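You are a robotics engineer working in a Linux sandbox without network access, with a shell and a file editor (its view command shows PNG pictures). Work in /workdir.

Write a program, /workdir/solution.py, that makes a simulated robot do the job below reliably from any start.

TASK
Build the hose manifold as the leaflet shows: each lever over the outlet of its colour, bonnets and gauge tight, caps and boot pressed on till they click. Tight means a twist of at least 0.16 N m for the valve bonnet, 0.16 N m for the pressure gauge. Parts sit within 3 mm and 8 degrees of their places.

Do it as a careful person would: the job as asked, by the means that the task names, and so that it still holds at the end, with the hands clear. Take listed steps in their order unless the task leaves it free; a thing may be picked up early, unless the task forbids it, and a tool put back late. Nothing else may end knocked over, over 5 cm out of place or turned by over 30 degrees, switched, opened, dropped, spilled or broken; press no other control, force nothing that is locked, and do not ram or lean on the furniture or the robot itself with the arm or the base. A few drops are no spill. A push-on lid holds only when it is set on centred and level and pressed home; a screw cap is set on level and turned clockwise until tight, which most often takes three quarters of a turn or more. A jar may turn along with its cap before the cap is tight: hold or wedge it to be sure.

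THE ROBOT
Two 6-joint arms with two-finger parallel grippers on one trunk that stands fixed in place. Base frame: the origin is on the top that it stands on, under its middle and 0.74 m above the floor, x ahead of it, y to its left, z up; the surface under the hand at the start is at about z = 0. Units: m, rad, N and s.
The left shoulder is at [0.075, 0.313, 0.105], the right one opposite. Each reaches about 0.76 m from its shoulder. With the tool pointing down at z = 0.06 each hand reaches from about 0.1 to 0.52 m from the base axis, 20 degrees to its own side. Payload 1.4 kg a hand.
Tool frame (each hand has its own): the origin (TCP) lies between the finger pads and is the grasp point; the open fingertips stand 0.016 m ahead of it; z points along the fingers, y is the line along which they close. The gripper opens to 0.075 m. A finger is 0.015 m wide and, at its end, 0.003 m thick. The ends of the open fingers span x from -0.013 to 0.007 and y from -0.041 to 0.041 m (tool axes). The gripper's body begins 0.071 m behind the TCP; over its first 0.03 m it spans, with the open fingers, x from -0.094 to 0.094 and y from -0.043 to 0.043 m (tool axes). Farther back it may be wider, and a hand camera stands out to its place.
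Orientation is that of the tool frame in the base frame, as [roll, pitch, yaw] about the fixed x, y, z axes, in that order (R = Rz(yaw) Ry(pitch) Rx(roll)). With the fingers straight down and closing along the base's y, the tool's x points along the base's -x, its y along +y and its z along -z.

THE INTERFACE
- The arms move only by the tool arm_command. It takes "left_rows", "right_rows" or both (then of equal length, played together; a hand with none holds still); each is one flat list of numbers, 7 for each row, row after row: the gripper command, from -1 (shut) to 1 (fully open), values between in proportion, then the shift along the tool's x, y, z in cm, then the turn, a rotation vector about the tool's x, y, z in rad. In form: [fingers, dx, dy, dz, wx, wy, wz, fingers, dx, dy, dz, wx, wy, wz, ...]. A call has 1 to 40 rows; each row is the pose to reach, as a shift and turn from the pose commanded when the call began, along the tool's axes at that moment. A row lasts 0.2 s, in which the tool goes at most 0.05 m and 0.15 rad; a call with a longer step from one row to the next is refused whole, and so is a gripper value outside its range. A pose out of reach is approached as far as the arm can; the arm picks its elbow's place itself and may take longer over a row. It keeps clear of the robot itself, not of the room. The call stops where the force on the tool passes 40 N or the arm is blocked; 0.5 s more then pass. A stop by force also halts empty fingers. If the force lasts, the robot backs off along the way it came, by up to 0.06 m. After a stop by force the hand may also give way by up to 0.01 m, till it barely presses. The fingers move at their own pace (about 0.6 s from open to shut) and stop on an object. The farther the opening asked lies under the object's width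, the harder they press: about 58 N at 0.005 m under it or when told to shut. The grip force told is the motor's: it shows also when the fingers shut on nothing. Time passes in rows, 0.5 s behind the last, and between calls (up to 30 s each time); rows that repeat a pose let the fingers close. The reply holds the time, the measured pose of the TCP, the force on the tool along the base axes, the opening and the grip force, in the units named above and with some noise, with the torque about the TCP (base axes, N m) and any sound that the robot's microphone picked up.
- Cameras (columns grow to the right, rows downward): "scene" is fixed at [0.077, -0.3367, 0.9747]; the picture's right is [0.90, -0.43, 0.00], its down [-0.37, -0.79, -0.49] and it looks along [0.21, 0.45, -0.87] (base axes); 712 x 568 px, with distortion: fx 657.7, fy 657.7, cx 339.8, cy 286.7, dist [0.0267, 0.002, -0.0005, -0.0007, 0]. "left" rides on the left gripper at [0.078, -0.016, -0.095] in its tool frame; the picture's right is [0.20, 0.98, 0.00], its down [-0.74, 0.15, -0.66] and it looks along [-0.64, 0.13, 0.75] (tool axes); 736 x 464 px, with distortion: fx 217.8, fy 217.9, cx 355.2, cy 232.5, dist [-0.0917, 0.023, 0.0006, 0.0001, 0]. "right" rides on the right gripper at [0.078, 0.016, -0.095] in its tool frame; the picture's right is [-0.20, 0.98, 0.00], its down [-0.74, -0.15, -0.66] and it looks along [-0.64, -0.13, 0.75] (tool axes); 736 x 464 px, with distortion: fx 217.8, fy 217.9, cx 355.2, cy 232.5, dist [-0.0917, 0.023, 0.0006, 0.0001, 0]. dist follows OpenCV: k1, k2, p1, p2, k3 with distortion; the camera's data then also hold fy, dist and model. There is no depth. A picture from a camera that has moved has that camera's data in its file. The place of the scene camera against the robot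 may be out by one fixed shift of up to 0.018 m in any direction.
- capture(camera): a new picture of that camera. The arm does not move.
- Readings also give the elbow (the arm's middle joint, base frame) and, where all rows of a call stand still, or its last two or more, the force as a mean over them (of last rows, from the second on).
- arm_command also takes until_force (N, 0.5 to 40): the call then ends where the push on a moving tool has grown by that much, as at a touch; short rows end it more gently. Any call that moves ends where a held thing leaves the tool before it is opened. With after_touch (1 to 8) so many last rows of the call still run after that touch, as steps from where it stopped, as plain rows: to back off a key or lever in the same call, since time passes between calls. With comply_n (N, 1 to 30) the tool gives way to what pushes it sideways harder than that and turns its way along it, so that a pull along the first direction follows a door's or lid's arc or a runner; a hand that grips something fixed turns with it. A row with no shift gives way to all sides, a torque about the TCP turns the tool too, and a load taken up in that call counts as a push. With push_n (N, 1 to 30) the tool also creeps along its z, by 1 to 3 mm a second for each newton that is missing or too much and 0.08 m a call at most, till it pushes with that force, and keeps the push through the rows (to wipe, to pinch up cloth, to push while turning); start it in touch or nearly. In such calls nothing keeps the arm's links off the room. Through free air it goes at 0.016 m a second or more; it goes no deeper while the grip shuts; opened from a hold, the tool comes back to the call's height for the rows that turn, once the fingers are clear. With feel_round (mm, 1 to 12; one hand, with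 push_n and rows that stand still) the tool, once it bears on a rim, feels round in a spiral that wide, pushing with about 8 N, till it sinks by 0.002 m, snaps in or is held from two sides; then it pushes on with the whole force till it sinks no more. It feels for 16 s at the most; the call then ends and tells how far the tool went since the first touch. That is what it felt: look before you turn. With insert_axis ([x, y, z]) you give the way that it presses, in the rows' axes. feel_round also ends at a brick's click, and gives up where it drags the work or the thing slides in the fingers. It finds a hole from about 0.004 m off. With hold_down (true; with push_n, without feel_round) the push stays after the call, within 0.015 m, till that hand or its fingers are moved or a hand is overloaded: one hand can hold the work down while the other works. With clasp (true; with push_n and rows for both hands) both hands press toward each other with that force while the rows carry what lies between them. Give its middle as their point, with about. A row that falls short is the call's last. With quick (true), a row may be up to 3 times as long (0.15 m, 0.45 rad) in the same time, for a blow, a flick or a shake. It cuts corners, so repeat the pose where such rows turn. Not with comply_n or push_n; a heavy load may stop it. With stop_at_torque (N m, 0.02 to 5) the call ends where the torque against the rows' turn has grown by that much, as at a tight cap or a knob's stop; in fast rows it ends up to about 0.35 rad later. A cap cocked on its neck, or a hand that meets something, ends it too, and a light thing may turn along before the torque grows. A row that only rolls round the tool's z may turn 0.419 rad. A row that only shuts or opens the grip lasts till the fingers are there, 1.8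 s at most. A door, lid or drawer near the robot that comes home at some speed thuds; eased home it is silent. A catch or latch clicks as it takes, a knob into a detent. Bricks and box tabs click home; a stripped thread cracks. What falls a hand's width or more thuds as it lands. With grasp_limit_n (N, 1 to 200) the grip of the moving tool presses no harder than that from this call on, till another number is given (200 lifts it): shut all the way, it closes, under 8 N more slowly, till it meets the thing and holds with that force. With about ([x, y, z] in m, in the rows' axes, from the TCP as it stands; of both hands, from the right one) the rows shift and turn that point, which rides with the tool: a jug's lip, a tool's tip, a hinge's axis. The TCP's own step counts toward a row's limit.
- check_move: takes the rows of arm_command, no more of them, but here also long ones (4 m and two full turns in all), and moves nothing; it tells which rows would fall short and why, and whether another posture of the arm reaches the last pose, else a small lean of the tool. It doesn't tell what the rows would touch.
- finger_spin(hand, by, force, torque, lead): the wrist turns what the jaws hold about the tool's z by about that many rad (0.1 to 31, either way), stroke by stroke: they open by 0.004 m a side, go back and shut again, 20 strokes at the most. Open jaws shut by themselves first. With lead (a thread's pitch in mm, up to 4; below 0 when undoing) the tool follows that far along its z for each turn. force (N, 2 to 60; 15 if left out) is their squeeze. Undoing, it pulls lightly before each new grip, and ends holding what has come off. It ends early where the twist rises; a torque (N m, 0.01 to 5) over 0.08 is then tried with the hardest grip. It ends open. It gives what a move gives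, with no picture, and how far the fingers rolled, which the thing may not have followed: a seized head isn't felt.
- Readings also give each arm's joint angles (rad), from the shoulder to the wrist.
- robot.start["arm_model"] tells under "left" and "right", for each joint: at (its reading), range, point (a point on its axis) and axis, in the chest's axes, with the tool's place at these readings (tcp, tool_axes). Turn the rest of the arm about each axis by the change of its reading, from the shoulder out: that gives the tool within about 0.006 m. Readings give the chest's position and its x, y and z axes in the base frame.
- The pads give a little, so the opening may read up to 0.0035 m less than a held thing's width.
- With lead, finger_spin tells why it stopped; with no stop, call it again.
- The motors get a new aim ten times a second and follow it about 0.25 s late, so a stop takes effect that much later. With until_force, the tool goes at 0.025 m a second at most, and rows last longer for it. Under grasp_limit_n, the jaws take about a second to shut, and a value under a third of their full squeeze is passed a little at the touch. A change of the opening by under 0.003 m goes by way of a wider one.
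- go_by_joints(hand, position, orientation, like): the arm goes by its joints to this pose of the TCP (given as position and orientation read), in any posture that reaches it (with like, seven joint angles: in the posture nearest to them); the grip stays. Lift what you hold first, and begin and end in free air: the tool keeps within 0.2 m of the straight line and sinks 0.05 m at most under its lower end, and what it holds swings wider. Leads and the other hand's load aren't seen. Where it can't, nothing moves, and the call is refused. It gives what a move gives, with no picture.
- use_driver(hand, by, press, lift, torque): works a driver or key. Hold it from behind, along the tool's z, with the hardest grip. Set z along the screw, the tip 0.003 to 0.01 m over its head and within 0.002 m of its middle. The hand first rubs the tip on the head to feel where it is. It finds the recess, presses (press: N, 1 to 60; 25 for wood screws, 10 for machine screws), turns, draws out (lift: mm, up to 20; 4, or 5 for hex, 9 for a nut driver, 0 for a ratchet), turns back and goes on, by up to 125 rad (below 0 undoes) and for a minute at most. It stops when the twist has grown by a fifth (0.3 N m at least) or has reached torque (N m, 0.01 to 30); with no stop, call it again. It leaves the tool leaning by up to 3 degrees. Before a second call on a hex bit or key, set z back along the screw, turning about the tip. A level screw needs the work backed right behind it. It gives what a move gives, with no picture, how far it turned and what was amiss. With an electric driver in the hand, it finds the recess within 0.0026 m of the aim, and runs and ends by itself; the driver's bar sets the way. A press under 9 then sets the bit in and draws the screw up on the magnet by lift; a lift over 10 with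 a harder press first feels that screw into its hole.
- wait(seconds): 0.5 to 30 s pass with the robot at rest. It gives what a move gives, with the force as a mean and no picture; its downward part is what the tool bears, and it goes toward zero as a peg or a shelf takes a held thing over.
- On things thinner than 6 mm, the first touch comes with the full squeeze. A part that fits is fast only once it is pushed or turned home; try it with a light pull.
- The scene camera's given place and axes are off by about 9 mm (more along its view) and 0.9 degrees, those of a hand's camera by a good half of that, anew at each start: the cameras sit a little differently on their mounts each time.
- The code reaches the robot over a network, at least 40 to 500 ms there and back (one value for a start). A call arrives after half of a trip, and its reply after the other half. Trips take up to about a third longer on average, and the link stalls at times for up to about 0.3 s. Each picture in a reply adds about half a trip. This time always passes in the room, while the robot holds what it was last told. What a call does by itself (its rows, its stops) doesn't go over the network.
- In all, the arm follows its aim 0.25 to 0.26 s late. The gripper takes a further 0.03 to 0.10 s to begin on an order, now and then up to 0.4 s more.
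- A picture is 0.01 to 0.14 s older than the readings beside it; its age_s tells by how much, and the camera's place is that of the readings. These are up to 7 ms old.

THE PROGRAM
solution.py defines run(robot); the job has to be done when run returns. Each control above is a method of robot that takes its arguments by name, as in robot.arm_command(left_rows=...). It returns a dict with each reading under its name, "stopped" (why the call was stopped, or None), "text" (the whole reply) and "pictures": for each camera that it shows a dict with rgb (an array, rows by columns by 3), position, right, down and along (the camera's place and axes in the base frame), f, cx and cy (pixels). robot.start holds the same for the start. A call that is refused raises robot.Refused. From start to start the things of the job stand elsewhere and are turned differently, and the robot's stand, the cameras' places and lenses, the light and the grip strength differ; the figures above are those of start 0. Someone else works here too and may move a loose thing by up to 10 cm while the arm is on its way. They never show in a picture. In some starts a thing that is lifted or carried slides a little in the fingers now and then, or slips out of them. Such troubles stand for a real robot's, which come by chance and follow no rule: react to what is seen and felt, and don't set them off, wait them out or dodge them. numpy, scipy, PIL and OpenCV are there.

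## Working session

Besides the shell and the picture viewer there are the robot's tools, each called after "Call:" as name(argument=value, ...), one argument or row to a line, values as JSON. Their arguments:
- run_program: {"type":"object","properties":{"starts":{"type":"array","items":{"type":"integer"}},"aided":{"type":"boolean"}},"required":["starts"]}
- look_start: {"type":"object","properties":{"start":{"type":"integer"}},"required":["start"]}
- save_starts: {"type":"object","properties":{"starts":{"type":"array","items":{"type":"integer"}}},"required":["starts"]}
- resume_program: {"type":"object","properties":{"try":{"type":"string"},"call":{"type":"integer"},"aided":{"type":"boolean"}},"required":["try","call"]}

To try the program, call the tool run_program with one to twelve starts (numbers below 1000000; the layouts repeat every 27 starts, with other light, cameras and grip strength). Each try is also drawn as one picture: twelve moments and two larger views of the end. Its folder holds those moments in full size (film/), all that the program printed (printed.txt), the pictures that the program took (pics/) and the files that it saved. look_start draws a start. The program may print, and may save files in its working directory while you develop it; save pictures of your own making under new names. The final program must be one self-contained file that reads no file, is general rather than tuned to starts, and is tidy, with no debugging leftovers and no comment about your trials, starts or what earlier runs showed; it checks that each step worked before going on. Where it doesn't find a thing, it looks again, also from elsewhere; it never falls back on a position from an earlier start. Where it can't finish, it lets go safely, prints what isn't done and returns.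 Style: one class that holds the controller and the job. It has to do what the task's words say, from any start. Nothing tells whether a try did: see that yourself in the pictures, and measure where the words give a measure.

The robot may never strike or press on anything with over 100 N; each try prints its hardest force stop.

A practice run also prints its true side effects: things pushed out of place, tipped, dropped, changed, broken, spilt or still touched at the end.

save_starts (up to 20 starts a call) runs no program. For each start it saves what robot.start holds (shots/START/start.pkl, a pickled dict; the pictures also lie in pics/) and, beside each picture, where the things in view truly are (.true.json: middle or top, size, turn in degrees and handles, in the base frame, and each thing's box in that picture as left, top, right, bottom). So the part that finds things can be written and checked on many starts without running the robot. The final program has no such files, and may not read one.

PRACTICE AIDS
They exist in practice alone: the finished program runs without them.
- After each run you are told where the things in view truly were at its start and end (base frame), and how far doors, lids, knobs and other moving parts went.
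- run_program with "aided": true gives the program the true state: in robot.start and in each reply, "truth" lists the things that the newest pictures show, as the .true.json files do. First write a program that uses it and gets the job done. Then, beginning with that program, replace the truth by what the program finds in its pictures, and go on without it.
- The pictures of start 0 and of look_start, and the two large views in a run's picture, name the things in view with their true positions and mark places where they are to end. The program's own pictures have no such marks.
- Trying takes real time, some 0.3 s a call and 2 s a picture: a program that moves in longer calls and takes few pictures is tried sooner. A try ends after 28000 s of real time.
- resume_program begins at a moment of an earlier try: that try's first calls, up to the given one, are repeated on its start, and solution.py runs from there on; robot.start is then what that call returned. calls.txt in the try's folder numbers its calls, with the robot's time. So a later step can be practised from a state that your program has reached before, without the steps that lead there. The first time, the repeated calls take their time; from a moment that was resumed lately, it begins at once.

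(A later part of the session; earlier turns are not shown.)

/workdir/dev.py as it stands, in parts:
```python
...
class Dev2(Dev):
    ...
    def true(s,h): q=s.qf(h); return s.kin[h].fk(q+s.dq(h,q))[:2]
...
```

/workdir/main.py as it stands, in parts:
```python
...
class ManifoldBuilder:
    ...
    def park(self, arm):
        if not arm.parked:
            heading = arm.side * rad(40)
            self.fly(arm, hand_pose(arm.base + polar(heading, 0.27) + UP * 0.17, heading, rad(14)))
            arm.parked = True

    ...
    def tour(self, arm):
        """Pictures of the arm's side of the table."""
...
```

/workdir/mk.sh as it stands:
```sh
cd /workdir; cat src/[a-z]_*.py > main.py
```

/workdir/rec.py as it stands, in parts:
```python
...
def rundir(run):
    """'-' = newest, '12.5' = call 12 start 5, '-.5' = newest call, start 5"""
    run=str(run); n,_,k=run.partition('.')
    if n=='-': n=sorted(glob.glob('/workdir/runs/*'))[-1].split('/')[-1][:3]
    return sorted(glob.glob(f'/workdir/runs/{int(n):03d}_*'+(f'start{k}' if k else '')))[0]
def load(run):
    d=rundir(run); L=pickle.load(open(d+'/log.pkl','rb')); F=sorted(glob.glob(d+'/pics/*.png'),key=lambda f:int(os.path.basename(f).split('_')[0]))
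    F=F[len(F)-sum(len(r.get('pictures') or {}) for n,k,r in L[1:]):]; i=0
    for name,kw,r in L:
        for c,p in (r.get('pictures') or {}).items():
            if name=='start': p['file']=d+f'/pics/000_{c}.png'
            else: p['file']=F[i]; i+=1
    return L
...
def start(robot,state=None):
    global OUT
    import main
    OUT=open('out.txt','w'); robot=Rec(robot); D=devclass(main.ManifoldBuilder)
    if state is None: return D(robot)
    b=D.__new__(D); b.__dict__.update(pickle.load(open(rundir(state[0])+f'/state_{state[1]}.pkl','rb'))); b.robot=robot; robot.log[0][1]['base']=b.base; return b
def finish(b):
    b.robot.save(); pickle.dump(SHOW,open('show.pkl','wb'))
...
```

```bash
cd /workdir; sed -n 290,600p src/e_job.py
```

```text
    def put_down(self, arm):
        kind, (spot, heading) = arm.held.kind, self.free_place(arm)
        self.say("put down", kind, spot, np.degrees(wrap(heading - bearing(self.left.base - spot)))) #D
        self.fly(arm, self.holding(arm.held.frame, spot + UP * 0.03, heading))
        self.see_held(self.look(arm))
        self.glide(arm, self.holding(arm.held.frame, spot + UP * 0.008, heading), 0.008)
        self.touch_down(arm)
        frame = self.tip(arm) @ arm.held.frame
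        self.enter_thing(kind, upright(frame[:3, 3] * [1, 1, 0], bearing(frame[:3, 0])), 10)
        self.let_go(arm, self.opening_for(kind))
        self.glide(arm, moved(self.tip(arm), UP * 0.05))

    # ---------------------------------------------------------------- mounting

    def see_held(self, view, depth=0.0, blockers=()):
        """Fits the held thing anew. Its distance from the camera shows badly, so that changes only by about depth."""
        held, tip = view.arm.held, self.tip(view.arm)
        frame, solids = tip @ held.frame, shape_of(held.kind)
        ray = unit(frame[:3, 3] - view.pose[:3, 3])
        across = unit(np.cross(ray, UP))
        frame, score = fit(view, solids, frame, [0.001, 0.001, depth, 0.02, 0.02, 0.03 * ("lever" in held.kind)], 4,
                           blockers, axes=np.c_[across, np.cross(ray, across), ray])
        self.say("    held %.2f" % score, (inv(tip) @ frame)[:3, 3], "axis", frame[:2, 2]) #D
        self.show(view, solids, frame, blockers) #D
        if score > 0.4:
            held.frame = inv(tip) @ frame

    def see_station(self, view, station, blockers, search=5):
        frame, score = fit(view, station.solids, station.frame, [0.002, 0.002, 0, 0, 0, 0], search, blockers)
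        self.show(view, station.solids, frame, blockers) #D
        self.say("    station %.2f" % score, (frame - station.frame)[:3, 3]) #D
        if score > 0.35:
            station.frame = frame

    def aim_at(self, station, search=5):
        """Looks at the held thing and at its place."""
        arm, view = self.left, self.look(self.left)
        self.see_held(view, blockers=placed(station.solids, station.frame))
        self.see_station(view, station, placed(SHAPES[arm.held.kind], self.tip(arm) @ arm.held.frame), search)

    def held_foot(self):
        return carry(self.tip(self.left), self.left.held.frame[:3, 3])

    def lower_to(self, station, height, heading):
        self.glide(self.left, self.holding(self.left.held.frame, station.frame[:3, 3] + UP * height, heading), 0.005)

    def pass_edge(self, station, edge):
        """Works the held part's foot down past an edge, peck by peck."""
        arm, part = self.left, PARTS[self.left.held.kind]
        ahead = polar(bearing(-self.tip(arm)[:3, 0]))
        through = edge - min(0.005, 0.6 * (edge - part.home - 0.002 * part.turns))
        for attempt, (along, across) in enumerate(SEARCH):
            if self.held_foot()[2] < edge + 0.001:
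                lift = edge + 0.005 - self.held_foot()[2]
                rise = -self.dip(arm, -lift)
                self.say("    lift", lift, rise) #D
                if part.turns and edge == part.edges[-1] and rise < 0.45 * lift and self.held_foot()[2] < edge:
                    return
            if attempt in (0, 1, 5):
                self.aim_at(station)
            goal = station.frame[:3, 3] + UP * edge + (along * ahead + across * np.cross(UP, ahead)) * MM
            self.steer(arm, goal - self.dip_drift(arm, 0.004), 0.0004, arm.held.frame[:3, 3])
            self.dip(arm, self.held_foot()[2] - edge + 0.01, rows=4)
            self.say("   peck %s %.0f" % (arm.held.kind, edge * 1000), attempt, (along, across), self.held_foot() - station.frame[:3, 3] - UP * edge, "lag", (arm.aim - arm.q)[1:2]) #D
            if self.fast or self.held_foot()[2] < through and not (part.turns and edge == part.edges[-1]):
                return
        raise Trouble(f"the {arm.held.kind} would not go on")

    def bring(self, station, heading):
        """Brings the held part over its station."""
        arm, top = self.left, top_of(station.solids)
        self.fly(arm, self.holding(arm.held.frame, station.frame[:3, 3] + UP * (top + 0.014), heading))
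        self.aim_at(station, search=8)
        self.steer(arm, station.frame[:3, 3] + UP * (top + 0.007), 0.001, arm.held.frame[:3, 3], 0.002)

    def set_on(self, station, heading):
        """Works the held part down onto its station."""
        part = PARTS[self.left.held.kind]
        for edge in part.edges:
            if self.held_foot()[2] > edge + 0.014:
                self.lower_to(station, edge + 0.005, heading)
            if self.held_foot()[2] > edge - 0.006:
                self.pass_edge(station, edge)
        low = max(part.home, 0.08 - part.grip) + 0.002 * part.turns
        for _ in range(3):
            if self.held_foot()[2] > low + 0.004:
                self.lower_to(station, low, heading)
                self.say("    lowered", self.held_foot() - station.frame[:3, 3]) #D

    def screw(self, station, kind):
        """Turns the part on a station clockwise, stroke by stroke, till it is tight."""
        arm, part, opening = self.left, PARTS[kind], self.opening_for(kind) - 0.006
        in_hand, foot = arm.held.frame, self.held_foot()
        obstacles = [s for s in self.obstacles(foot) if norm((s.frame[:3, 3] - foot)[:2]) > 0.03]
        sink = (foot[2] - part.home) / (2 * np.pi * part.turns)
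        inward, turned = bearing(arm.base - foot), 0.0
        self.let_go(arm, opening)

        def hand(angle):
            return self.holding(in_hand, station.frame[:3, 3] + UP * max(foot[2] - sink * turned, part.home), inward + angle)

        def angle_now():
            return wrap(bearing(self.tip(arm)[:3, 0]) - inward)

        def strokes(first, last, step):
            return self.joint_path(arm, map(hand, np.linspace(first, last, int(abs(last - first) / step) + 2)[1:]))

        def fits(angle):
            return self.room_for(arm, hand(angle), opening, obstacles, 0.004) > 0.006

        angles = rad(np.arange(20, 56, 5))
        most, least = (side * next((a - rad(5) for a in angles if not fits(side * a)), angles[-1]) for side in (1, -1))
        self.say("screw", kind, np.degrees(most), np.degrees(least)) #D
        while turned < 2 * np.pi * (part.turns + 1.5):
            self.follow(arm, strokes(angle_now(), most, 0.12), opening, rest=2)
            self.steer(arm, hand(most)[:3, 3], 0.002, height_tolerance=0.002, tries=2)
            self.rest(arm, 0)
            if abs(arm.width - part.width) > 0.004:
                raise Trouble(f"the fingers lost the {kind}")
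            start = angle_now()
            if not self.follow(arm, strokes(start, least, 0.07), rest=0, stop_at_torque=0.25) or self.twist() > 0.3:
                stop = angle_now()
                for extra in rad(np.arange(2, 13, 2)):
                    self.follow(arm, self.joint_path(arm, [hand(stop - extra)]))
                    self.say("    more %.2f" % self.twist(), "%.1f" % np.degrees(stop - angle_now())) #D
                    if self.twist() > 0.55:
                        self.say("   tight after %.2f turns" % ((turned + start - angle_now()) / 2 / np.pi)) #D
                        self.fast = True
                        return self.rest(arm)
            turned += max(start - angle_now(), 0.2)
            self.say("   stroke %.2f" % (turned / 2 / np.pi), "%.2f" % self.twist(), self.tip(arm)[:3, 3] - hand(least)[:3, 3]) #D
            self.rest(arm, opening)
        raise Trouble(f"the {kind} does not tighten")

    def twist(self):
        return self.reply["left_torque"][2]

    def click_home(self, kind):
        point = carry(self.left.held.frame, (0, 0, PARTS[kind].grip))
        for force in (8, 13, 18, 23, 28):
            if not self.fast:
                self.press(self.left, force, point)
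        if not self.fast:
            raise Trouble(f"the {kind} did not click")

    def square_plug(self, valve, heading):
        """Turns a plug till its flats lie along heading, as the width of a grip on them tells."""
        arm, place = self.left, valve.frame[:3, 3] + UP * 0.101
        tilt = next((t for t in rad(np.arange(8, 40, 3)) if all(self.joints_for(
            arm, hand_pose(place + UP * 0.01, heading + np.pi + a, t)) is not None for a in (-0.25, 0.25))), rad(40))
        way = -np.sign(wrap(heading - bearing(arm.base - place))) or 1

        def hand(angle, above=0.0):
            return hand_pose(valve.frame[:3, 3] + UP * (0.101 + above), heading + np.pi + angle, tilt)

        self.fly(arm, hand(0, 0.035), 0.03)
        self.see_station(self.look(arm), valve, (), 8)
        self.glide(arm, hand(0), 0.01)
        for _ in range(10):
            self.steer(arm, hand(0)[:3, 3], 0.001, tries=4)
            self.rest(arm, 0)
            self.say("   flats", arm.width) #D
            self.truth("plug") #D
            if arm.width < 0.0074:
                self.rest(arm, 0.03)
                return
            self.glide(arm, hand(way * rad(26)))
            self.rest(arm, 0.03)
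            self.glide(arm, hand(0), rest=2)
        raise Trouble("a plug would not turn")

    def swing_lever(self, valve, angle):
        """Pushes a lever, which points off its outlet by angle, round with the shut fingertips."""
        arm, outlet, side = self.left, bearing(-self.body[:3, 0]), np.sign(angle)

        def hand(angle, gap=0.0, height=0.093):
            place = carry(upright(valve.frame[:3, 3], outlet + angle), (0.056, side * (0.0173 + gap), height))
            return hand_pose(place, bearing(place - arm.base), rad(12))

        self.say("   swing %.1f" % np.degrees(angle)) #D
        self.fly(arm, hand(angle, 0.007, 0.13), 0)
        self.glide(arm, hand(angle, 0.007), 0.01)
        self.follow(arm, self.joint_path(arm, [hand(a) for a in np.linspace(angle, side * 0.03, int(abs(angle) / 0.07) + 3)]))
        self.steer(arm, hand(0)[:3, 3], 0.001, height_tolerance=0.003, tries=3)
        self.glide(arm, hand(0, 0.006, 0.1), 0.005)
        self.glide(arm, hand(0, 0.006, 0.13))
        valve.heading = outlet

    def seen_on(self, station, kind):
        """Where a part stands on a station; None if it isn't there."""
        arm, solids, home, foot = self.left, shape_of(kind), PARTS[kind].home, station.frame[:3, 3]
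        if norm(self.tip(arm)[:2, 3] - foot[:2]) > 0.03 or self.tip(arm)[2, 3] < 0.11:
            self.fly(arm, hand_pose(foot + UP * TRAVEL_HEIGHT, bearing(foot - arm.base), rad(10)), WIDEST)
        view = self.look(arm)
        self.see_station(view, station, placed(solids, upright(foot + UP * home, station.heading)))
        fixed, found = placed(station.solids, station.frame), []
        for height in np.arange(home, top_of(station.solids) + 0.003, 0.009):
            frame, edges = fit(view, solids, upright(station.frame[:3, 3] + UP * height, station.heading),
                               [0.0004, 0.0004, 0.004, 0, 0, 0.1 * ("lever" in kind)], 6, fixed)
            found.append((edges * colour_match(view, solids, frame, fixed)[0], frame))
        score, frame = max(found, key=lambda f: f[0])
        self.show(view, solids, frame, fixed) #D
        self.say("  CHECK", kind, "%.2f" % score, frame[:3, 3] - station.frame[:3, 3] - UP * home, "heading %.1f" % np.degrees(wrap(bearing(frame[:3, 0]) - station.heading)), "fast" * self.fast, " ".join("%.2f" % f[0] for f in found)) #D
        self.truth(kind.split()[-1]) #D
        return frame if score > 0.25 else None

    def take_again(self, station, kind, frame):
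        """Grips a part that stands on its station but isn't home; returns which way it points."""
        arm, part, foot = self.left, PARTS[kind], frame[:3, 3]
        for tilt in rad(np.arange(11, 33, 3)):
            in_hand = inv(hand_pose(UP * max(part.grip, 0.003), np.pi, tilt))
            heading = self.mounting_heading(kind, in_hand, station)
            if heading is not None:
                hand = self.holding(in_hand, foot, heading)
                self.fly(arm, moved(hand, UP * 0.04), self.opening_for(kind))
                self.glide(arm, hand, 0.01)
                self.steer(arm, hand[:3, 3], 0.001)
                self.grip(arm, kind, in_hand)
                self.see_held(self.look(arm), 0.0015, placed(station.solids, station.frame))
                return heading
        raise Trouble(f"the {kind} is out of reach")

    # ---------------------------------------------------------------- the job

    def mount(self, kind, station, frame):
        """Puts a part in its place. If it already stands on its station, frame tells where."""
        arm, part, self.fast = self.left, PARTS[kind], False
        if frame is None:
            if "lever" in kind:
                station.heading = self.lever_heading(kind, station)
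                self.square_plug(station, station.heading)
            heading = self.fetch(kind, station)
            self.bring(station, heading)
        else:
            heading = self.take_again(station, kind, frame)
        self.set_on(station, heading)
        if part.turns:
            self.screw(station, kind)
        if part.clicks:
            self.click_home(kind)
        self.let_go(arm, self.opening_for(kind))
        self.glide(arm, moved(self.tip(arm), UP * 0.045), 0.01)

    def free_hands(self):
        """Lifts the hands clear after a mishap, and puts down what they hold."""
        for arm in self.arms:
            try:
                if not arm.held and arm.opening == 0:
                    self.rest(arm, min(arm.width + 0.02, WIDEST))
                self.glide(arm, moved(self.tip(arm), UP * max(0.135 - self.tip(arm)[2, 3], 0)), 0.008)
                if arm.held:
                    self.put_down(arm)
            except (Trouble, self.robot.Refused) as trouble:
                print(f"{arm.name} hand: {trouble}")
                self.say("TROUBLE freeing", trouble) #D

    def install(self, kind, station):
        """Mounts a part, again and again till it is seen to sit right."""
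        part, frame, outlet = PARTS[kind], None, bearing(-self.body[:3, 0])
        for _ in range(7):
            try:
                if "lever" in kind and frame is not None and frame[2, 3] < part.home + 0.006:
                    self.swing_lever(station, wrap(bearing(frame[:3, 0]) - outlet))
                else:
                    self.mount(kind, station, frame)
            except (Trouble, self.robot.Refused) as trouble:
                print(f"{kind}: {trouble}")
                self.say("TROUBLE", trouble) #D
                self.free_hands()
            frame = self.seen_on(station, kind)
            if frame is None or frame[2, 3] > part.home + 0.006 or ((part.turns or part.clicks) and not self.fast):
                continue
            if "lever" not in kind or abs(wrap(bearing(frame[:3, 0]) - outlet)) < rad(3):
                station.solids = station.solids + placed(shape_of(kind), upright(UP * part.home, np.pi))
                station.done.append(kind)
                return
        raise Trouble(f"the {kind} could not be mounted")

    def steps(self):
        """The leaflet's steps in their order, the farthest valve first."""
        valves = sorted(self.valves, key=lambda valve: -norm(valve.frame[:3, 3] - self.left.base))
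        return [*product(("plug", "ring", "bonnet"), valves), ("gauge", self.port), ("boot", self.port),
                *product(["collar"], valves), *((valve.name + " lever", valve) for valve in valves), *product(["cap"], valves)]
```

View /workdir/start0/pics/000_scene.png

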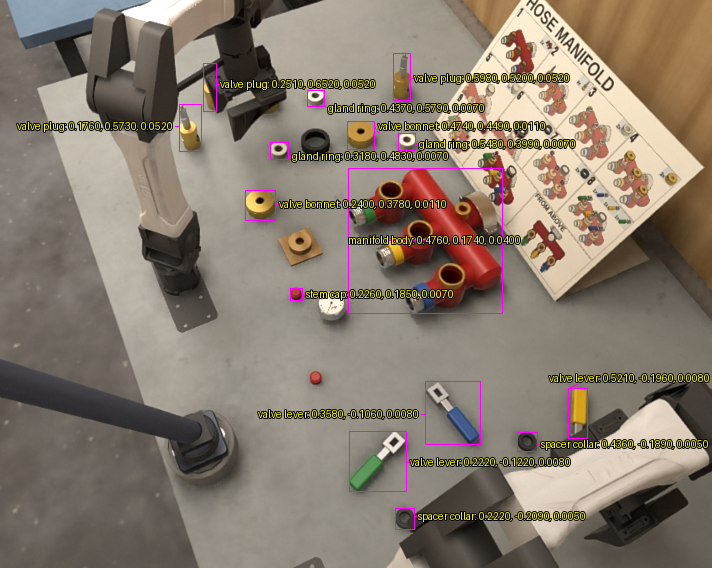

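```bash
cd /workdir; cat off.py t1.py sh.py seg.sh lay.py t5.py; ls runs | tail -22; ls shots; free -m; nproc
```

```text
from main import *
from rec import *
class Fake:
    def __init__(s,L): s.L=L; s.start=L[0][2]; s.i=0
    def capture(s,camera): r=s.L[s.i][2]; pixels(r['pictures'][camera]); return r
def builder(run):
    L=load(run); b=ManifoldBuilder(Fake(L)); b.L=L; b.say=b.show=lambda *a:0; return b
def view(b,i):
    name,kw,r=b.L[i]; a=b.left if kw['camera']=='left' else b.right
    m=next(x[2] for x in b.L[i::-1] if 'left_width' in x[2]); a.aim=np.array(m[a.name+'_joint angles'])[JOINTS]; b.note(a,m)
    b.robot.i=i; v=b.look(a); v.i=i; v.truth=r.get('truth'); return v
def caps(b): return [i for i,x in enumerate(b.L) if x[0]=='capture']
def draw(v,items,sc=1,roi=None,mask=False):
    im=v.image.copy()
    if mask: im[~v.open]=im[~v.open]*0.5+[0,60,60]
    if roi is not None:
        x,y,w,h=[int(k) for k in roi]; x=int(np.clip(x,0,736-w));y=int(np.clip(y,0,464-h)); im=im[y:y+h,x:x+w]
    else: x=y=0
    im=cv2.resize(im,None,fx=sc,fy=sc,interpolation=cv2.INTER_CUBIC).clip(0,255).astype(np.uint8)
    for it in items:
        px=outline(v,it[0],it[1],it[3] if len(it)>3 else ())[1]
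        for p in px: cv2.circle(im,tuple(int(k) for k in np.round(((p-[x,y]+.5)*sc-.5)*16)),8,(255,0,255) if len(it)<4 else (0,255,255),-1,cv2.LINE_AA,4)
        if len(it)>2 and it[2] and len(px): cv2.putText(im,it[2],tuple(int(k) for k in ((px.max(0)-[x,y])*sc)),0,0.4,(0,0,255),1)
    return im
PAL=np.array([(128,128,128),(255,0,0),(220,170,0),(0,200,0),(0,0,255),(0,0,0),(255,255,255)],np.uint8)
def resumed(run,state):
    L=load(run); b=ManifoldBuilder.__new__(ManifoldBuilder); b.__dict__.update(pickle.load(open(rundir(state[0])+f'/state_{state[1]}.pkl','rb')))
    b.robot=Fake(L); b.L=L; b.say=b.show=lambda *a:0; return b
from off import *
NM={'gland ring':'ring','valve bonnet':'bonnet','spacer collar':'collar','stem cap':'cap','valve plug':'plug'}
def survey(run):
    b=builder(run); C=caps(b); view(b,C[15]); view(b,C[2]); V=[view(b,i) for i in C[:22]]
    for a in b.arms: a.tip_pixels=b.fingertip_pixels([v for v in V if v.arm is a])
    return b,V,b.map_table(V)
if __name__=='__main__':
  for run in sys.argv[1:]:
    t=time.time(); b,V,T=survey(run); print(run,'time %.0f'%(time.time()-t),[(np.degrees(a.errors[:6]).round(1).tolist(),(a.errors[6:9]*1000).round(1).tolist()) for a in b.arms])
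    tr={(NM[x['name']],*x['centre'][:2]) for v in V for x in v.truth or [] if x['name'] in NM}
    E=[min((t.middle[:2]-x[1:] for t in T if t.kind==x[0]),key=norm) for x in tr]
    print('  truth err',np.sort(norm(E,axis=1)*1000).round(1)[[0,len(E)//2,-2,-1]],'resid %.2f'%np.median([norm(project(s.view,t.middle)-s.pixel) for t in T if len(t.sightings)>1 for s in t.sightings]))
    print('  ',' | '.join(k[:3]+' '+' '.join('%.1f%s'%(t.support,'L'*int(t.frame[2,2]<.9)) for t in [t for t in T if t.kind==k][:(5 if k in('plug','ring','bonnet','collar','cap','seat') else 2)]) for k in SHAPES))
    for v in V: v.slopes=None
    pickle.dump(([a.errors for a in b.arms],[(t.kind,t.frame,t.support,[(s.view.i,s.frame,s.score,s.distance) for s in t.sightings]) for t in T]),open(f'/workdir/v/map{run}.pkl','wb'))
"""sh.py RUN 'expr over capture numbers (default all with overlays)' [half] [cols] [full]"""
from rec import *
L=load(sys.argv[1]); S=pickle.load(open(rundir(sys.argv[1])+'/show.pkl','rb')); C=[i for i,x in enumerate(L) if x[0]=='capture']
base=L[0][1].get('base',0); A=sorted({i+base for i,_ in S}); CC=[c+base for c in C]
K=eval(sys.argv[2]) if len(sys.argv)>2 else A; h=int(sys.argv[3]) if len(sys.argv)>3 else 70; cols=int(sys.argv[4]) if len(sys.argv)>4 else 5; ims=[]
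K=[min(C,key=lambda c:abs(c+base-k)) for k in K]
for i in K:
    im=pixels(list(L[i][2]['pictures'].values())[0])['rgb']; P=[p for j,p in S if j==i and len(p)]
    if h==0: x=y=0; sc=1400/cols/736
    else:
        c=(P[0].max(0)+P[0].min(0))/2 if P else (360,195); x=int(np.clip(c[0]-h,0,736-2*h)); y=int(np.clip(c[1]-h,0,464-2*h)); im=im[y:y+2*h,x:x+2*h]; sc=700/cols/h
    im=cv2.resize(im,None,fx=sc,fy=sc,interpolation=cv2.INTER_CUBIC)
    for k,px in enumerate(P):
        for p in px: cv2.circle(im,tuple(int(k) for k in np.round(((p-[x,y]+.5)*sc-.5)*16)),6,[(255,0,255),(0,255,255),(0,255,0)][k%3],-1,cv2.LINE_AA,4)
    ims.append(im)
mont(ims,cols=cols,labels=[k+base for k in K])
#!/bin/sh
# seg.sh RUN.START from to [grep -v pattern]
r=$(printf %03d ${1%.*}); awk -v a=$2 -v b=$3 '$1>=a && $1<=b' runs/${r}_start${1#*.}/out.txt | grep -vE "${4:-^$}" | sed -E 's/ +/ /g'
import json,glob,numpy as np,cv2
def things(k):
    T={}
    for f in glob.glob(f'/workdir/shots/{k}/pics/*.true.json')+glob.glob(f'/workdir/runs/012_start{k}/pics/*.true.json'):
        for t in json.load(open(f))['things']: T[(t['name'],round(t['centre'][0],2),round(t['centre'][1],2))]=t
    return list(T.values())
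if __name__=='__main__':
    ims=[]
    for k in range(27):
        im=np.full((200,300,3),255,np.uint8); P=lambda x,y:(int(190-y*220),int(190-x*230))
        for b in (0.3,-0.3):
            cv2.circle(im,P(0.06,b),4,(0,0,0),-1); cv2.circle(im,P(0.06,b),int(.55*225),(200,200,200),1)
        for t in things(k):
            x,y,z=t['centre']; n=t['name']; c={'valve plug':(0,140,255),'gland ring':(200,200,0),'valve bonnet':(0,200,200),'spacer collar':(0,0,0),'stem cap':(0,0,255),'valve lever':(0,160,0)}.get(n,(255,0,255))
            if n in('valve lever','manifold body'):
                a=np.radians(t['yaw']); u=np.array([np.cos(a),np.sin(a)])*t['size'][0]/2; v=np.array([-np.sin(a),np.cos(a)])*t['size'][1]/2
                cv2.polylines(im,[np.array([P(*(np.array([x,y])+i*u+j*v)) for i,j in((1,1),(1,-1),(-1,-1),(-1,1))])],True,c)
                if n=='manifold body': cv2.line(im,P(x,y),P(*(np.array([x,y])-v)),c)
            else: cv2.circle(im,P(x,y),max(2,int(t['size'][0]*112)),c,-1)
        cv2.putText(im,str(k),(3,14),0,0.5,(0,0,0)); cv2.rectangle(im,(0,0),(299,199),(0,0,0)); ims.append(im)
    ims+=[ims[0]*0]*3
    cv2.imwrite('v/a.png',np.vstack([np.hstack(ims[i:i+5]) for i in range(0,30,5)]))
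    print({t['name'] for k in range(27) for t in things(k)})
    print([(k,[ (t['centre'][:2],t['yaw']) for t in things(k) if t['name']=='manifold body'][:1]) for k in range(27)])
import main,re,collections
from off import *
def laststate(run,tag=None):
    d=rundir(run); f=max(glob.glob(d+'/state_*.pkl'),key=os.path.getmtime) if tag is None else d+f'/state_{tag}.pkl'
    b=ManifoldBuilder.__new__(ManifoldBuilder); b.__dict__.update(pickle.load(open(f,'rb'))); b.say=b.show=lambda *a:0
    b.L=pickle.load(open(d+'/log.pkl','rb'))
    for a in b.arms: a.touches=[]; a.all=[]
    for l in open(d+'/out.txt'):
        m=re.match(r'(\d+)\s+TOUCH (\w+)',l)
        if m and int(m[1])<len(b.L):
            a=getattr(b,m[2]); r=b.L[int(m[1])][2]; a.all.append(b.blend(a,read_pose(r,a.name),np.array(r[a.name+'_joint angles'])[JOINTS],0.0008))
    for t in b.marks:
        for s in t.sightings: s.jacobian=None
    return b
if __name__=='__main__':
  main.RN=float(sys.argv[1]); main.TW=float(sys.argv[2]); R=collections.defaultdict(list)
  for k in (0,1,2,3,5,6):
    b=laststate(f'31.{k}')
    for a in b.arms: a.touches=a.all
    b.calibrate(b.marks,5,2); b.calibrate(b.marks,1.5,2)
    for a in b.arms:
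        v=next(v for v in b.shots if v.arm is a); M=a.mount@nudge(a.errors[6:12]); v2=Record(**vars(v)); v2.pose=M
        P=on_level(v2,a.tip_pixels,0) if 0 else [M[:3,3]+r*(0-M[2,3])/r[2] for r in rays_of(v2,a.tip_pixels)]
        print(k,a.name[0],(a.errors*1000).round(1).tolist(),'touch',np.round([1000*b.tip_height(a,q) for q in a.all],1)[:12],'tips',(np.ravel(P)*1000).round(1)[[0,1,3,4]])
    S=[(t,s) for t in b.marks if len(t.sightings)>1 for s in t.sightings]
    print('   resid %.2f'%np.median([norm(project(s.view,t.middle)-s.pixel) for t,s in S]))
    for t,s in S:
        if s.distance<0.21: R[t.kind.split()[-1],s.distance<0.155].append(s.distance/norm(t.middle-s.view.pose[:3,3])-1)
  for k in sorted(R): print(k,len(R[k]),(np.percentile(R[k],[16,50,84])*100).round(1))
016_start0
017_start0
018_start0
019_start0
020_start0
021_start0
022_start0
023_start0
024_start0
025_start0
026_start0
027_start0
028_start0
029_start0
030_start0
031_start0
031_start1
031_start2
031_start3
031_start5
031_start6
032_start15
0
1
10
11
12
13
14
15
16
17
18
19
2
20
21
22
23
24
25
26
27
28
29
3
30
4
5
6
7
8
9
               total        used        free      shared  buff/cache   available
Mem:            3984         319        3560          13         334        3664
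Swap:              0           0           0
2
```

```bash
cd /workdir; python lay.py | cut -c1-1500; python - <<'E'
import json
d=json.load(open('/workdir/shots/0/pics/000_scene.true.json'))
print(d.keys()); print(d['things'][0]); print([t['name'] for t in d['things']])
E
```

```text
{'valve bonnet', 'valve lever', 'spacer collar', 'manifold body', 'valve plug', 'gland ring', 'stem cap'}
[(0, [([0.476, 0.174], -87.0)]), (1, [([0.424, 0.191], -91.0)]), (2, [([0.447, 0.251], -83.0)]), (3, [([0.444, 0.2], -90.0)]), (4, [([0.44, 0.3], -90.0)]), (5, [([0.43, 0.206], -90.0)]), (6, [([0.454, 0.225], 177.0)]), (7, [([0.462, 0.313], -87.0)]), (8, [([0.468, 0.269], -90.0)]), (9, [([0.425, 0.111], -85.0)]), (10, [([0.458, 0.251], 2.0)]), (11, [([0.393, 0.239], -92.0)]), (12, [([0.384, 0.28], -93.0)]), (13, [([0.474, 0.2], -88.0)]), (14, [([0.449, 0.231], -86.0)]), (15, [([0.452, 0.356], -86.0)]), (16, [([0.466, 0.201], -96.0)]), (17, [([0.397, 0.161], -96.0)]), (18, [([0.455, 0.087], -87.0)]), (19, [([0.483, 0.142], -88.0)]), (20, [([0.383, 0.264], -96.0)]), (21, [([0.409, 0.08], -90.0)]), (22, [([0.457, 0.229], -101.0)]), (23, [([0.46, 0.263], -85.0)]), (24, [([0.482, 0.199], -91.0)]), (25, [([0.462, 0.142], -91.0)]), (26, [([0.463, 0.206], -90.0)])]
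dict_keys(['time_s', 'things'])
{'name': 'manifold body', 'centre': [0.476, 0.174, 0.04], 'size': [0.25, 0.208, 0.08], 'yaw': -87.0, 'tilt': 0, 'foot_top_z': [0.0, 0.08], 'box': [348, 168, 502, 313]}
['manifold body', 'valve plug', 'gland ring', 'spacer collar', 'valve lever', 'valve plug', 'gland ring', 'spacer collar', 'valve lever', 'valve plug', 'gland ring', 'spacer collar', 'valve lever', 'valve bonnet', 'stem cap', 'valve bonnet']
```

View /workdir/v/a.png

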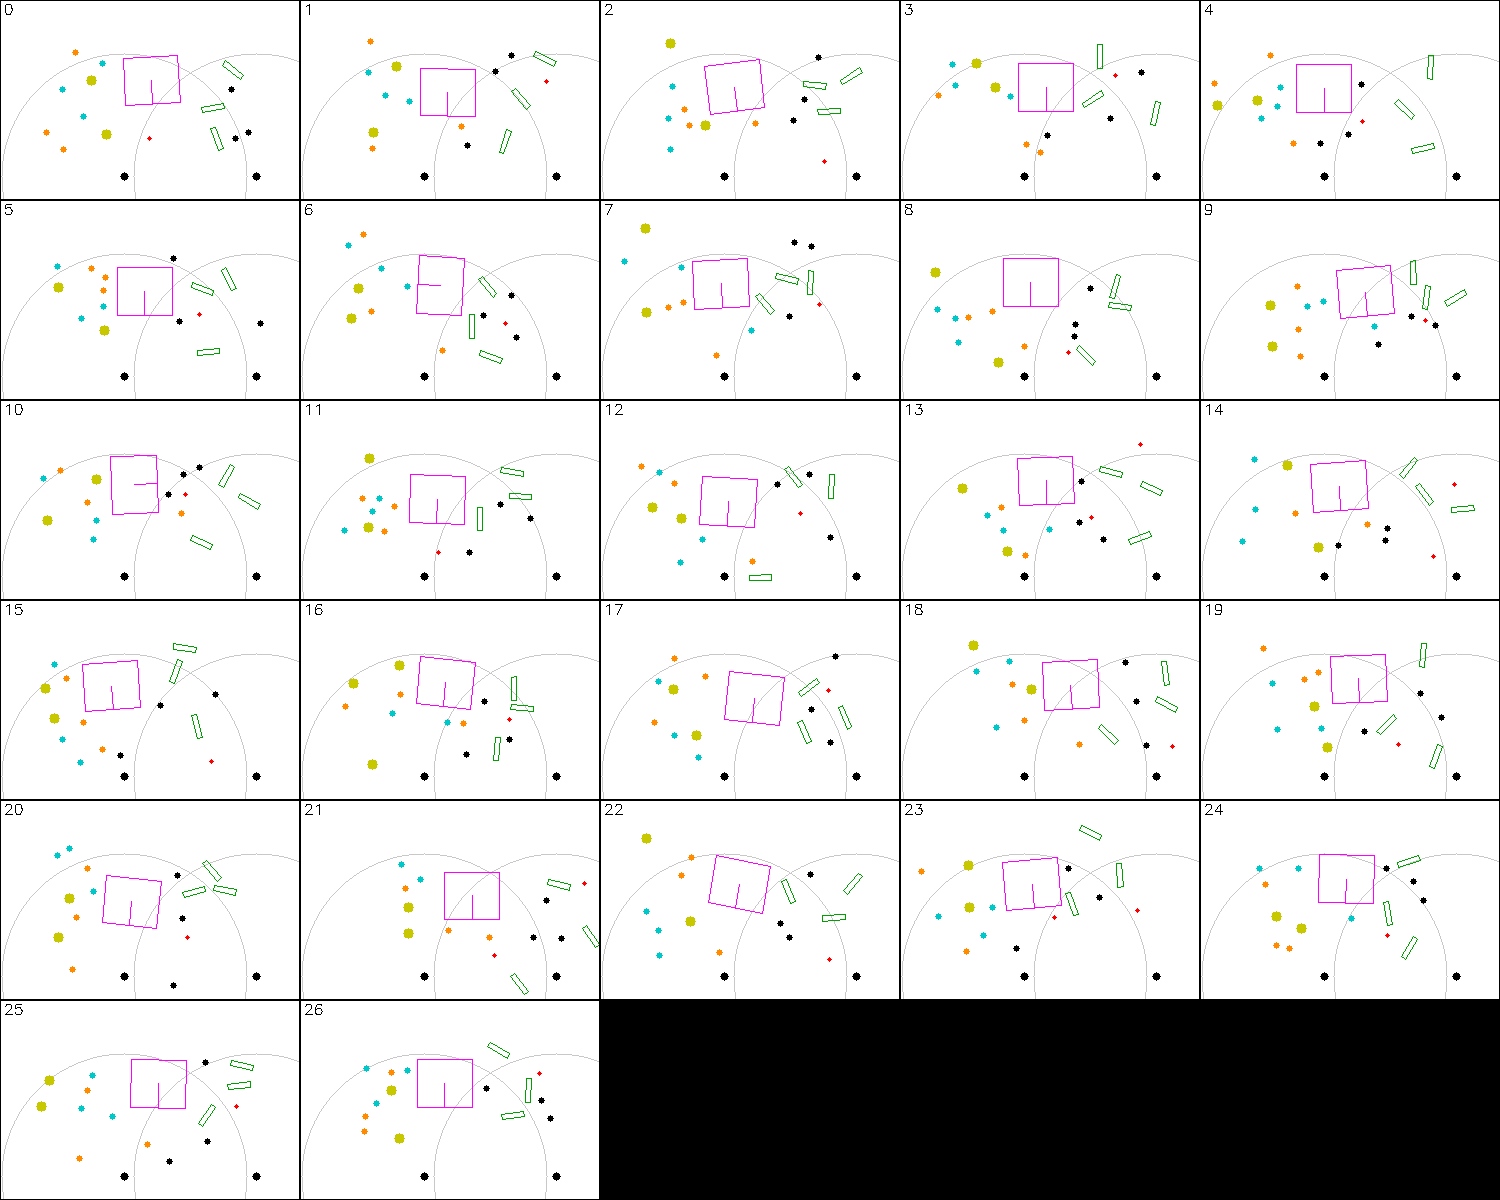

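```bash
cd /workdir; for k in 0 2 3; do echo "--- $k"; awk '/===== gauge/{p=1} /===== (boot|collar)/{p=0} p' runs/031_start$k/out.txt | grep -vE "steer|stroke|touch" | sed -E 's/ +/ /g' | cut -c1-130 | head -42; done; grep -hE -A1 "peck bonnet 72" runs/031_start[0235]/out.txt | grep lift | awk '{printf "%s/%s ", $3,$4}'
```

```text
--- 0
693 ===== gauge port t=1339 real=1543
693 pick gauge left [258.3 119.2 37.3] yaw 0 tilt 17 skew 0 room 43 direct
696 look1 [2.9 1.5 0.0] 0.82
698 look2 [0.9 -0.1 0.0] 0.84 depth z 0.7
701 width 0.0432 [6.8 -0.1 21.7]
703 held 0.65 [6.3 0.1 21.3] axis [-8.1 13.5]
705 held 0.73 [6.6 0.0 21.6] axis [-10.2 8.4]
705 station 0.89 [-2.1 -2.2 -0.0]
709 held 0.64 [6.6 0.3 21.5] axis [-17.0 19.1]
709 station 0.93 [1.3 -0.1 0.0]
717 peck gauge 79 0 (0, 0) [-0.9 -0.5 -1.7] lag [36.5]
718 lift 0.006661 0.00154
719 screw gauge 15 -15
720 >> heard: crash, thud
721 >> heard: thud, thud, thud, thud
721 TROUBLE the fingers lost the gauge
725 station 0.00 [0.0 0.0 0.0]
725 CHECK gauge 0.04 [0.1 -0.6 -3.6] heading 0.0 0.04 0.04
725 search gauge
772 TROUBLE no gauge is within reach
777 station 0.00 [0.0 0.0 0.0]
777 CHECK gauge 0.06 [-0.1 0.2 4.5] heading 0.0 0.04 0.06
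777 search gauge
824 TROUBLE no gauge is within reach
829 station 0.00 [0.0 0.0 0.0]
829 CHECK gauge 0.04 [-0.0 -0.1 8.7] heading 0.0 0.04 0.04
829 search gauge
876 TROUBLE no gauge is within reach
881 station 0.00 [0.0 0.0 0.0]
881 CHECK gauge 0.04 [0.0 0.1 8.6] heading 0.0 0.04 0.04
881 search gauge
928 TROUBLE no gauge is within reach
933 station 0.00 [0.0 0.0 0.0]
933 CHECK gauge 0.04 [0.0 0.1 0.6] heading 0.0 0.04 0.04
933 search gauge
980 TROUBLE no gauge is within reach
985 station 0.00 [0.0 0.0 0.0]
985 CHECK gauge 0.04 [-0.0 0.1 0.6] heading 0.0 0.04 0.03
985 search gauge
1032 TROUBLE no gauge is within reach
1037 station 0.00 [0.0 0.0 0.0]
1037 CHECK gauge 0.04 [-0.0 -0.2 8.2] heading 0.0 0.03 0.04
--- 2
578 ===== gauge port t=1217 real=1334
578 pick gauge left [224.1 5.2 37.3] yaw 0 tilt 11 skew 0 room 35 direct
581 look1 [0.4 -3.2 0.0] 0.75
583 look2 [1.5 -1.2 0.0] 0.82 depth z 3.0
587 width 0.0431 [3.3 -0.5 23.0]
589 held 0.65 [2.7 0.0 21.5] axis [-14.6 21.9]
591 held 0.70 [2.2 -0.2 21.2] axis [-69.7 -1.4]
591 station 0.46 [1.0 0.1 0.0]
593 held 0.68 [2.0 -0.2 21.1] axis [-88.0 12.6]
593 station 0.96 [-4.8 -4.3 -0.0]
601 peck gauge 79 0 (0, 0) [-1.0 -0.4 -1.7] lag [37.3]
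602 lift 0.006679 0.003566
603 held 0.71 [2.0 -0.6 21.2] axis [-58.1 53.4]
603 station 1.00 [0.4 1.8 0.0]
607 peck gauge 79 1 (0, 0) [-0.2 -0.3 -1.6] lag [34.9]
608 lift 0.006586 0.00493
613 peck gauge 79 2 (1, 0) [0.0 0.0 -1.7] lag [36.9]
614 lift 0.006656 0.004328
620 peck gauge 79 3 (-1, 0) [-1.6 -0.6 -1.7] lag [33.6]
621 lift 0.006731 0.003168
624 peck gauge 79 4 (2, 0) [1.6 0.2 -1.9] lag [36.5]
625 lift 0.0069 0.002063
626 held 0.71 [1.9 -0.8 21.1] axis [-68.5 47.0]
626 station 0.94 [0.5 0.0 0.0]
630 peck gauge 79 5 (-2, 0) [-2.6 0.3 -1.9] lag [35.4]
631 lift 0.006916 0.006317
634 peck gauge 79 6 (0.5, 0.8) [0.0 -0.0 -1.9] lag [32.1]
635 lift 0.006861 0.001154
636 screw gauge 15 -15
637 >> heard: crash, thud
638 >> heard: thud, thud, thud
638 TROUBLE the fingers lost the gauge
642 station 0.00 [0.0 0.0 0.0]
642 CHECK gauge 0.05 [-0.1 0.1 6.3] heading 0.0 0.01 0.05
642 search gauge
689 TROUBLE no gauge is within reach
694 station 0.00 [0.0 0.0 0.0]
694 CHECK gauge 0.06 [-0.1 0.2 9.5] heading 0.0 -0.01 0.06
694 search gauge
741 TROUBLE no gauge is within reach
746 station 0.00 [0.0 0.0 0.0]
746 CHECK gauge 0.04 [-0.2 0.0 9.3] heading 0.0 -0.01 0.04
--- 3
591 ===== gauge port t=1266 real=1443
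591 pick gauge left [267.2 374.9 37.3] yaw 0 tilt 11 skew 0 room 37 direct
594 look1 [0.9 0.4 0.0] 0.74
596 look2 failed
598 look1 [0.7 0.6 0.0] 0.72
600 look2 failed
600 look2 [-0.0 0.0 0.0] 0.72 depth z 1.3
603 width 0.0429 [3.5 0.1 22.1]
605 held 0.76 [3.1 0.9 21.7] axis [9.6 2.7]
607 held 0.87 [3.0 1.1 21.7] axis [-44.3 13.8]
607 station 0.88 [-3.6 -0.3 -0.0]
609 held 0.87 [3.1 1.1 21.7] axis [-39.3 12.9]
609 station 0.86 [0.2 -0.3 -0.0]
613 peck gauge 79 0 (0, 0) [3.7 -0.5 -6.1] lag [24.5]
614 lift 0.01108 0.001099
615 screw gauge 15 -15
852 >> stopped in row 5 (left hand): the torque grew by the amount asked; the commanded pose is now the measured one
853 more 0.11 0.3
854 more 0.40 0.8
855 more 0.41 2.7
856 more 0.36 4.5
857 more 0.39 6.5
858 more 0.44 8.3
862 >> stopped in row 4 (left hand): the torque grew by the amount asked; the commanded pose is now the measured one
863 more 0.06 -0.1
864 more 0.37 0.4
865 more 0.62 0.5
865 tight after 3.94 turns
869 station 0.00 [0.0 0.0 0.0]
869 CHECK gauge 0.29 [0.3 -0.0 1.1] heading 0.0 fast 0.29 0.29
869 == checkpoint gauge_port
0.008236/0.003142 0.009655/0.00148 0.009865/0.001707 0.01018/0.001595 0.00932/0.002604 0.009685/0.001847 0.007969/0.009904 0.007304/-0.001348 0.01117/0.002855 0.009946/0.001439 0.00788/0.001101 0.008448/0.001217 0.007801/0.004493 0.007731/0.004978 0.007771/0.004703 0.007984/0.007688 0.007997/0.007695 0.008662/0.002807 
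```

```bash
cd /workdir; grep -h "=====" runs/031_start3/out.txt | awk '{print $1,$3,$4,$5,$6,$7}' | tr '\n' ';'; python - <<'E'
from rec import *
import collections
L=pickle.load(open(rundir('31.3')+'/log.pkl','rb'))
T=collections.defaultdict(lambda:[0,0.,0]); t=0
for n,k,r in L[1:]:
    if 'time' in r:
        rows=len(k.get('left_rows',k.get('right_rows',[])))//7
        key=(n,min(rows,10) if rows<10 else 10 if rows<20 else 20)
        T[key][0]+=1; T[key][1]+=r['time']-t; T[key][2]+=rows; t=r['time']
for k in sorted(T): print(k,T[k][0],round(T[k][1]),T[k][2])
print(t,len(L),sum(n=='capture' for n,k,r in L))
E
```

```text
51 plug blue t=115 real=227 ;168 plug yellow t=327 real=388 ;191 plug green t=366 real=425 ;216 ring blue t=409 real=464 ;250 ring yellow t=461 real=516 ;284 ring green t=516 real=565 ;315 bonnet blue t=567 real=611 ;424 bonnet yellow t=833 real=941 ;506 bonnet green t=1052 real=1198 ;591 gauge port t=1266 real=1443 ;869 boot port t=1789 real=1966 ;1115 collar blue t=2254 real=3700 ;1193 collar yellow t=2376 real=3826 ;('arm_command', 1) 31 35 31
('arm_command', 2) 842 1195 1684
('arm_command', 3) 55 85 165
('arm_command', 4) 370 632 1480
('arm_command', 5) 37 72 185
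('arm_command', 6) 24 52 144
('arm_command', 7) 95 254 665
('arm_command', 8) 55 158 440
('arm_command', 9) 9 32 81
('arm_command', 10) 202 1081 3048
('arm_command', 20) 110 804 2993
('go_by_joints', 0) 6 9 0
4408.3 2210 373
```

```bash
cd /workdir; grep -h "tight after" runs/031_*/out.txt | awk '{printf "%s ",$4}'; sh mk.sh; cat > solution.py <<'E'
import sys; sys.path.insert(0,'/workdir')
from main import *
import rec
def run(robot):
    b=rec.start(robot)
    try:
        b.park(b.left); b.park(b.right)
        for arm in (b.right,b.left): b.tour(arm)
    finally: rec.finish(b)
E
df -h /workdir | tail -1; du -sh runs
```

```text
2.99 3.01 3.00 2.99 2.99 2.99 2.99 2.99 3.00 2.99 2.99 3.94 2.99 2.98 2.99 3.00 /dev/vda        252G  3.5G   78G   5% /
1.9G	runs
```

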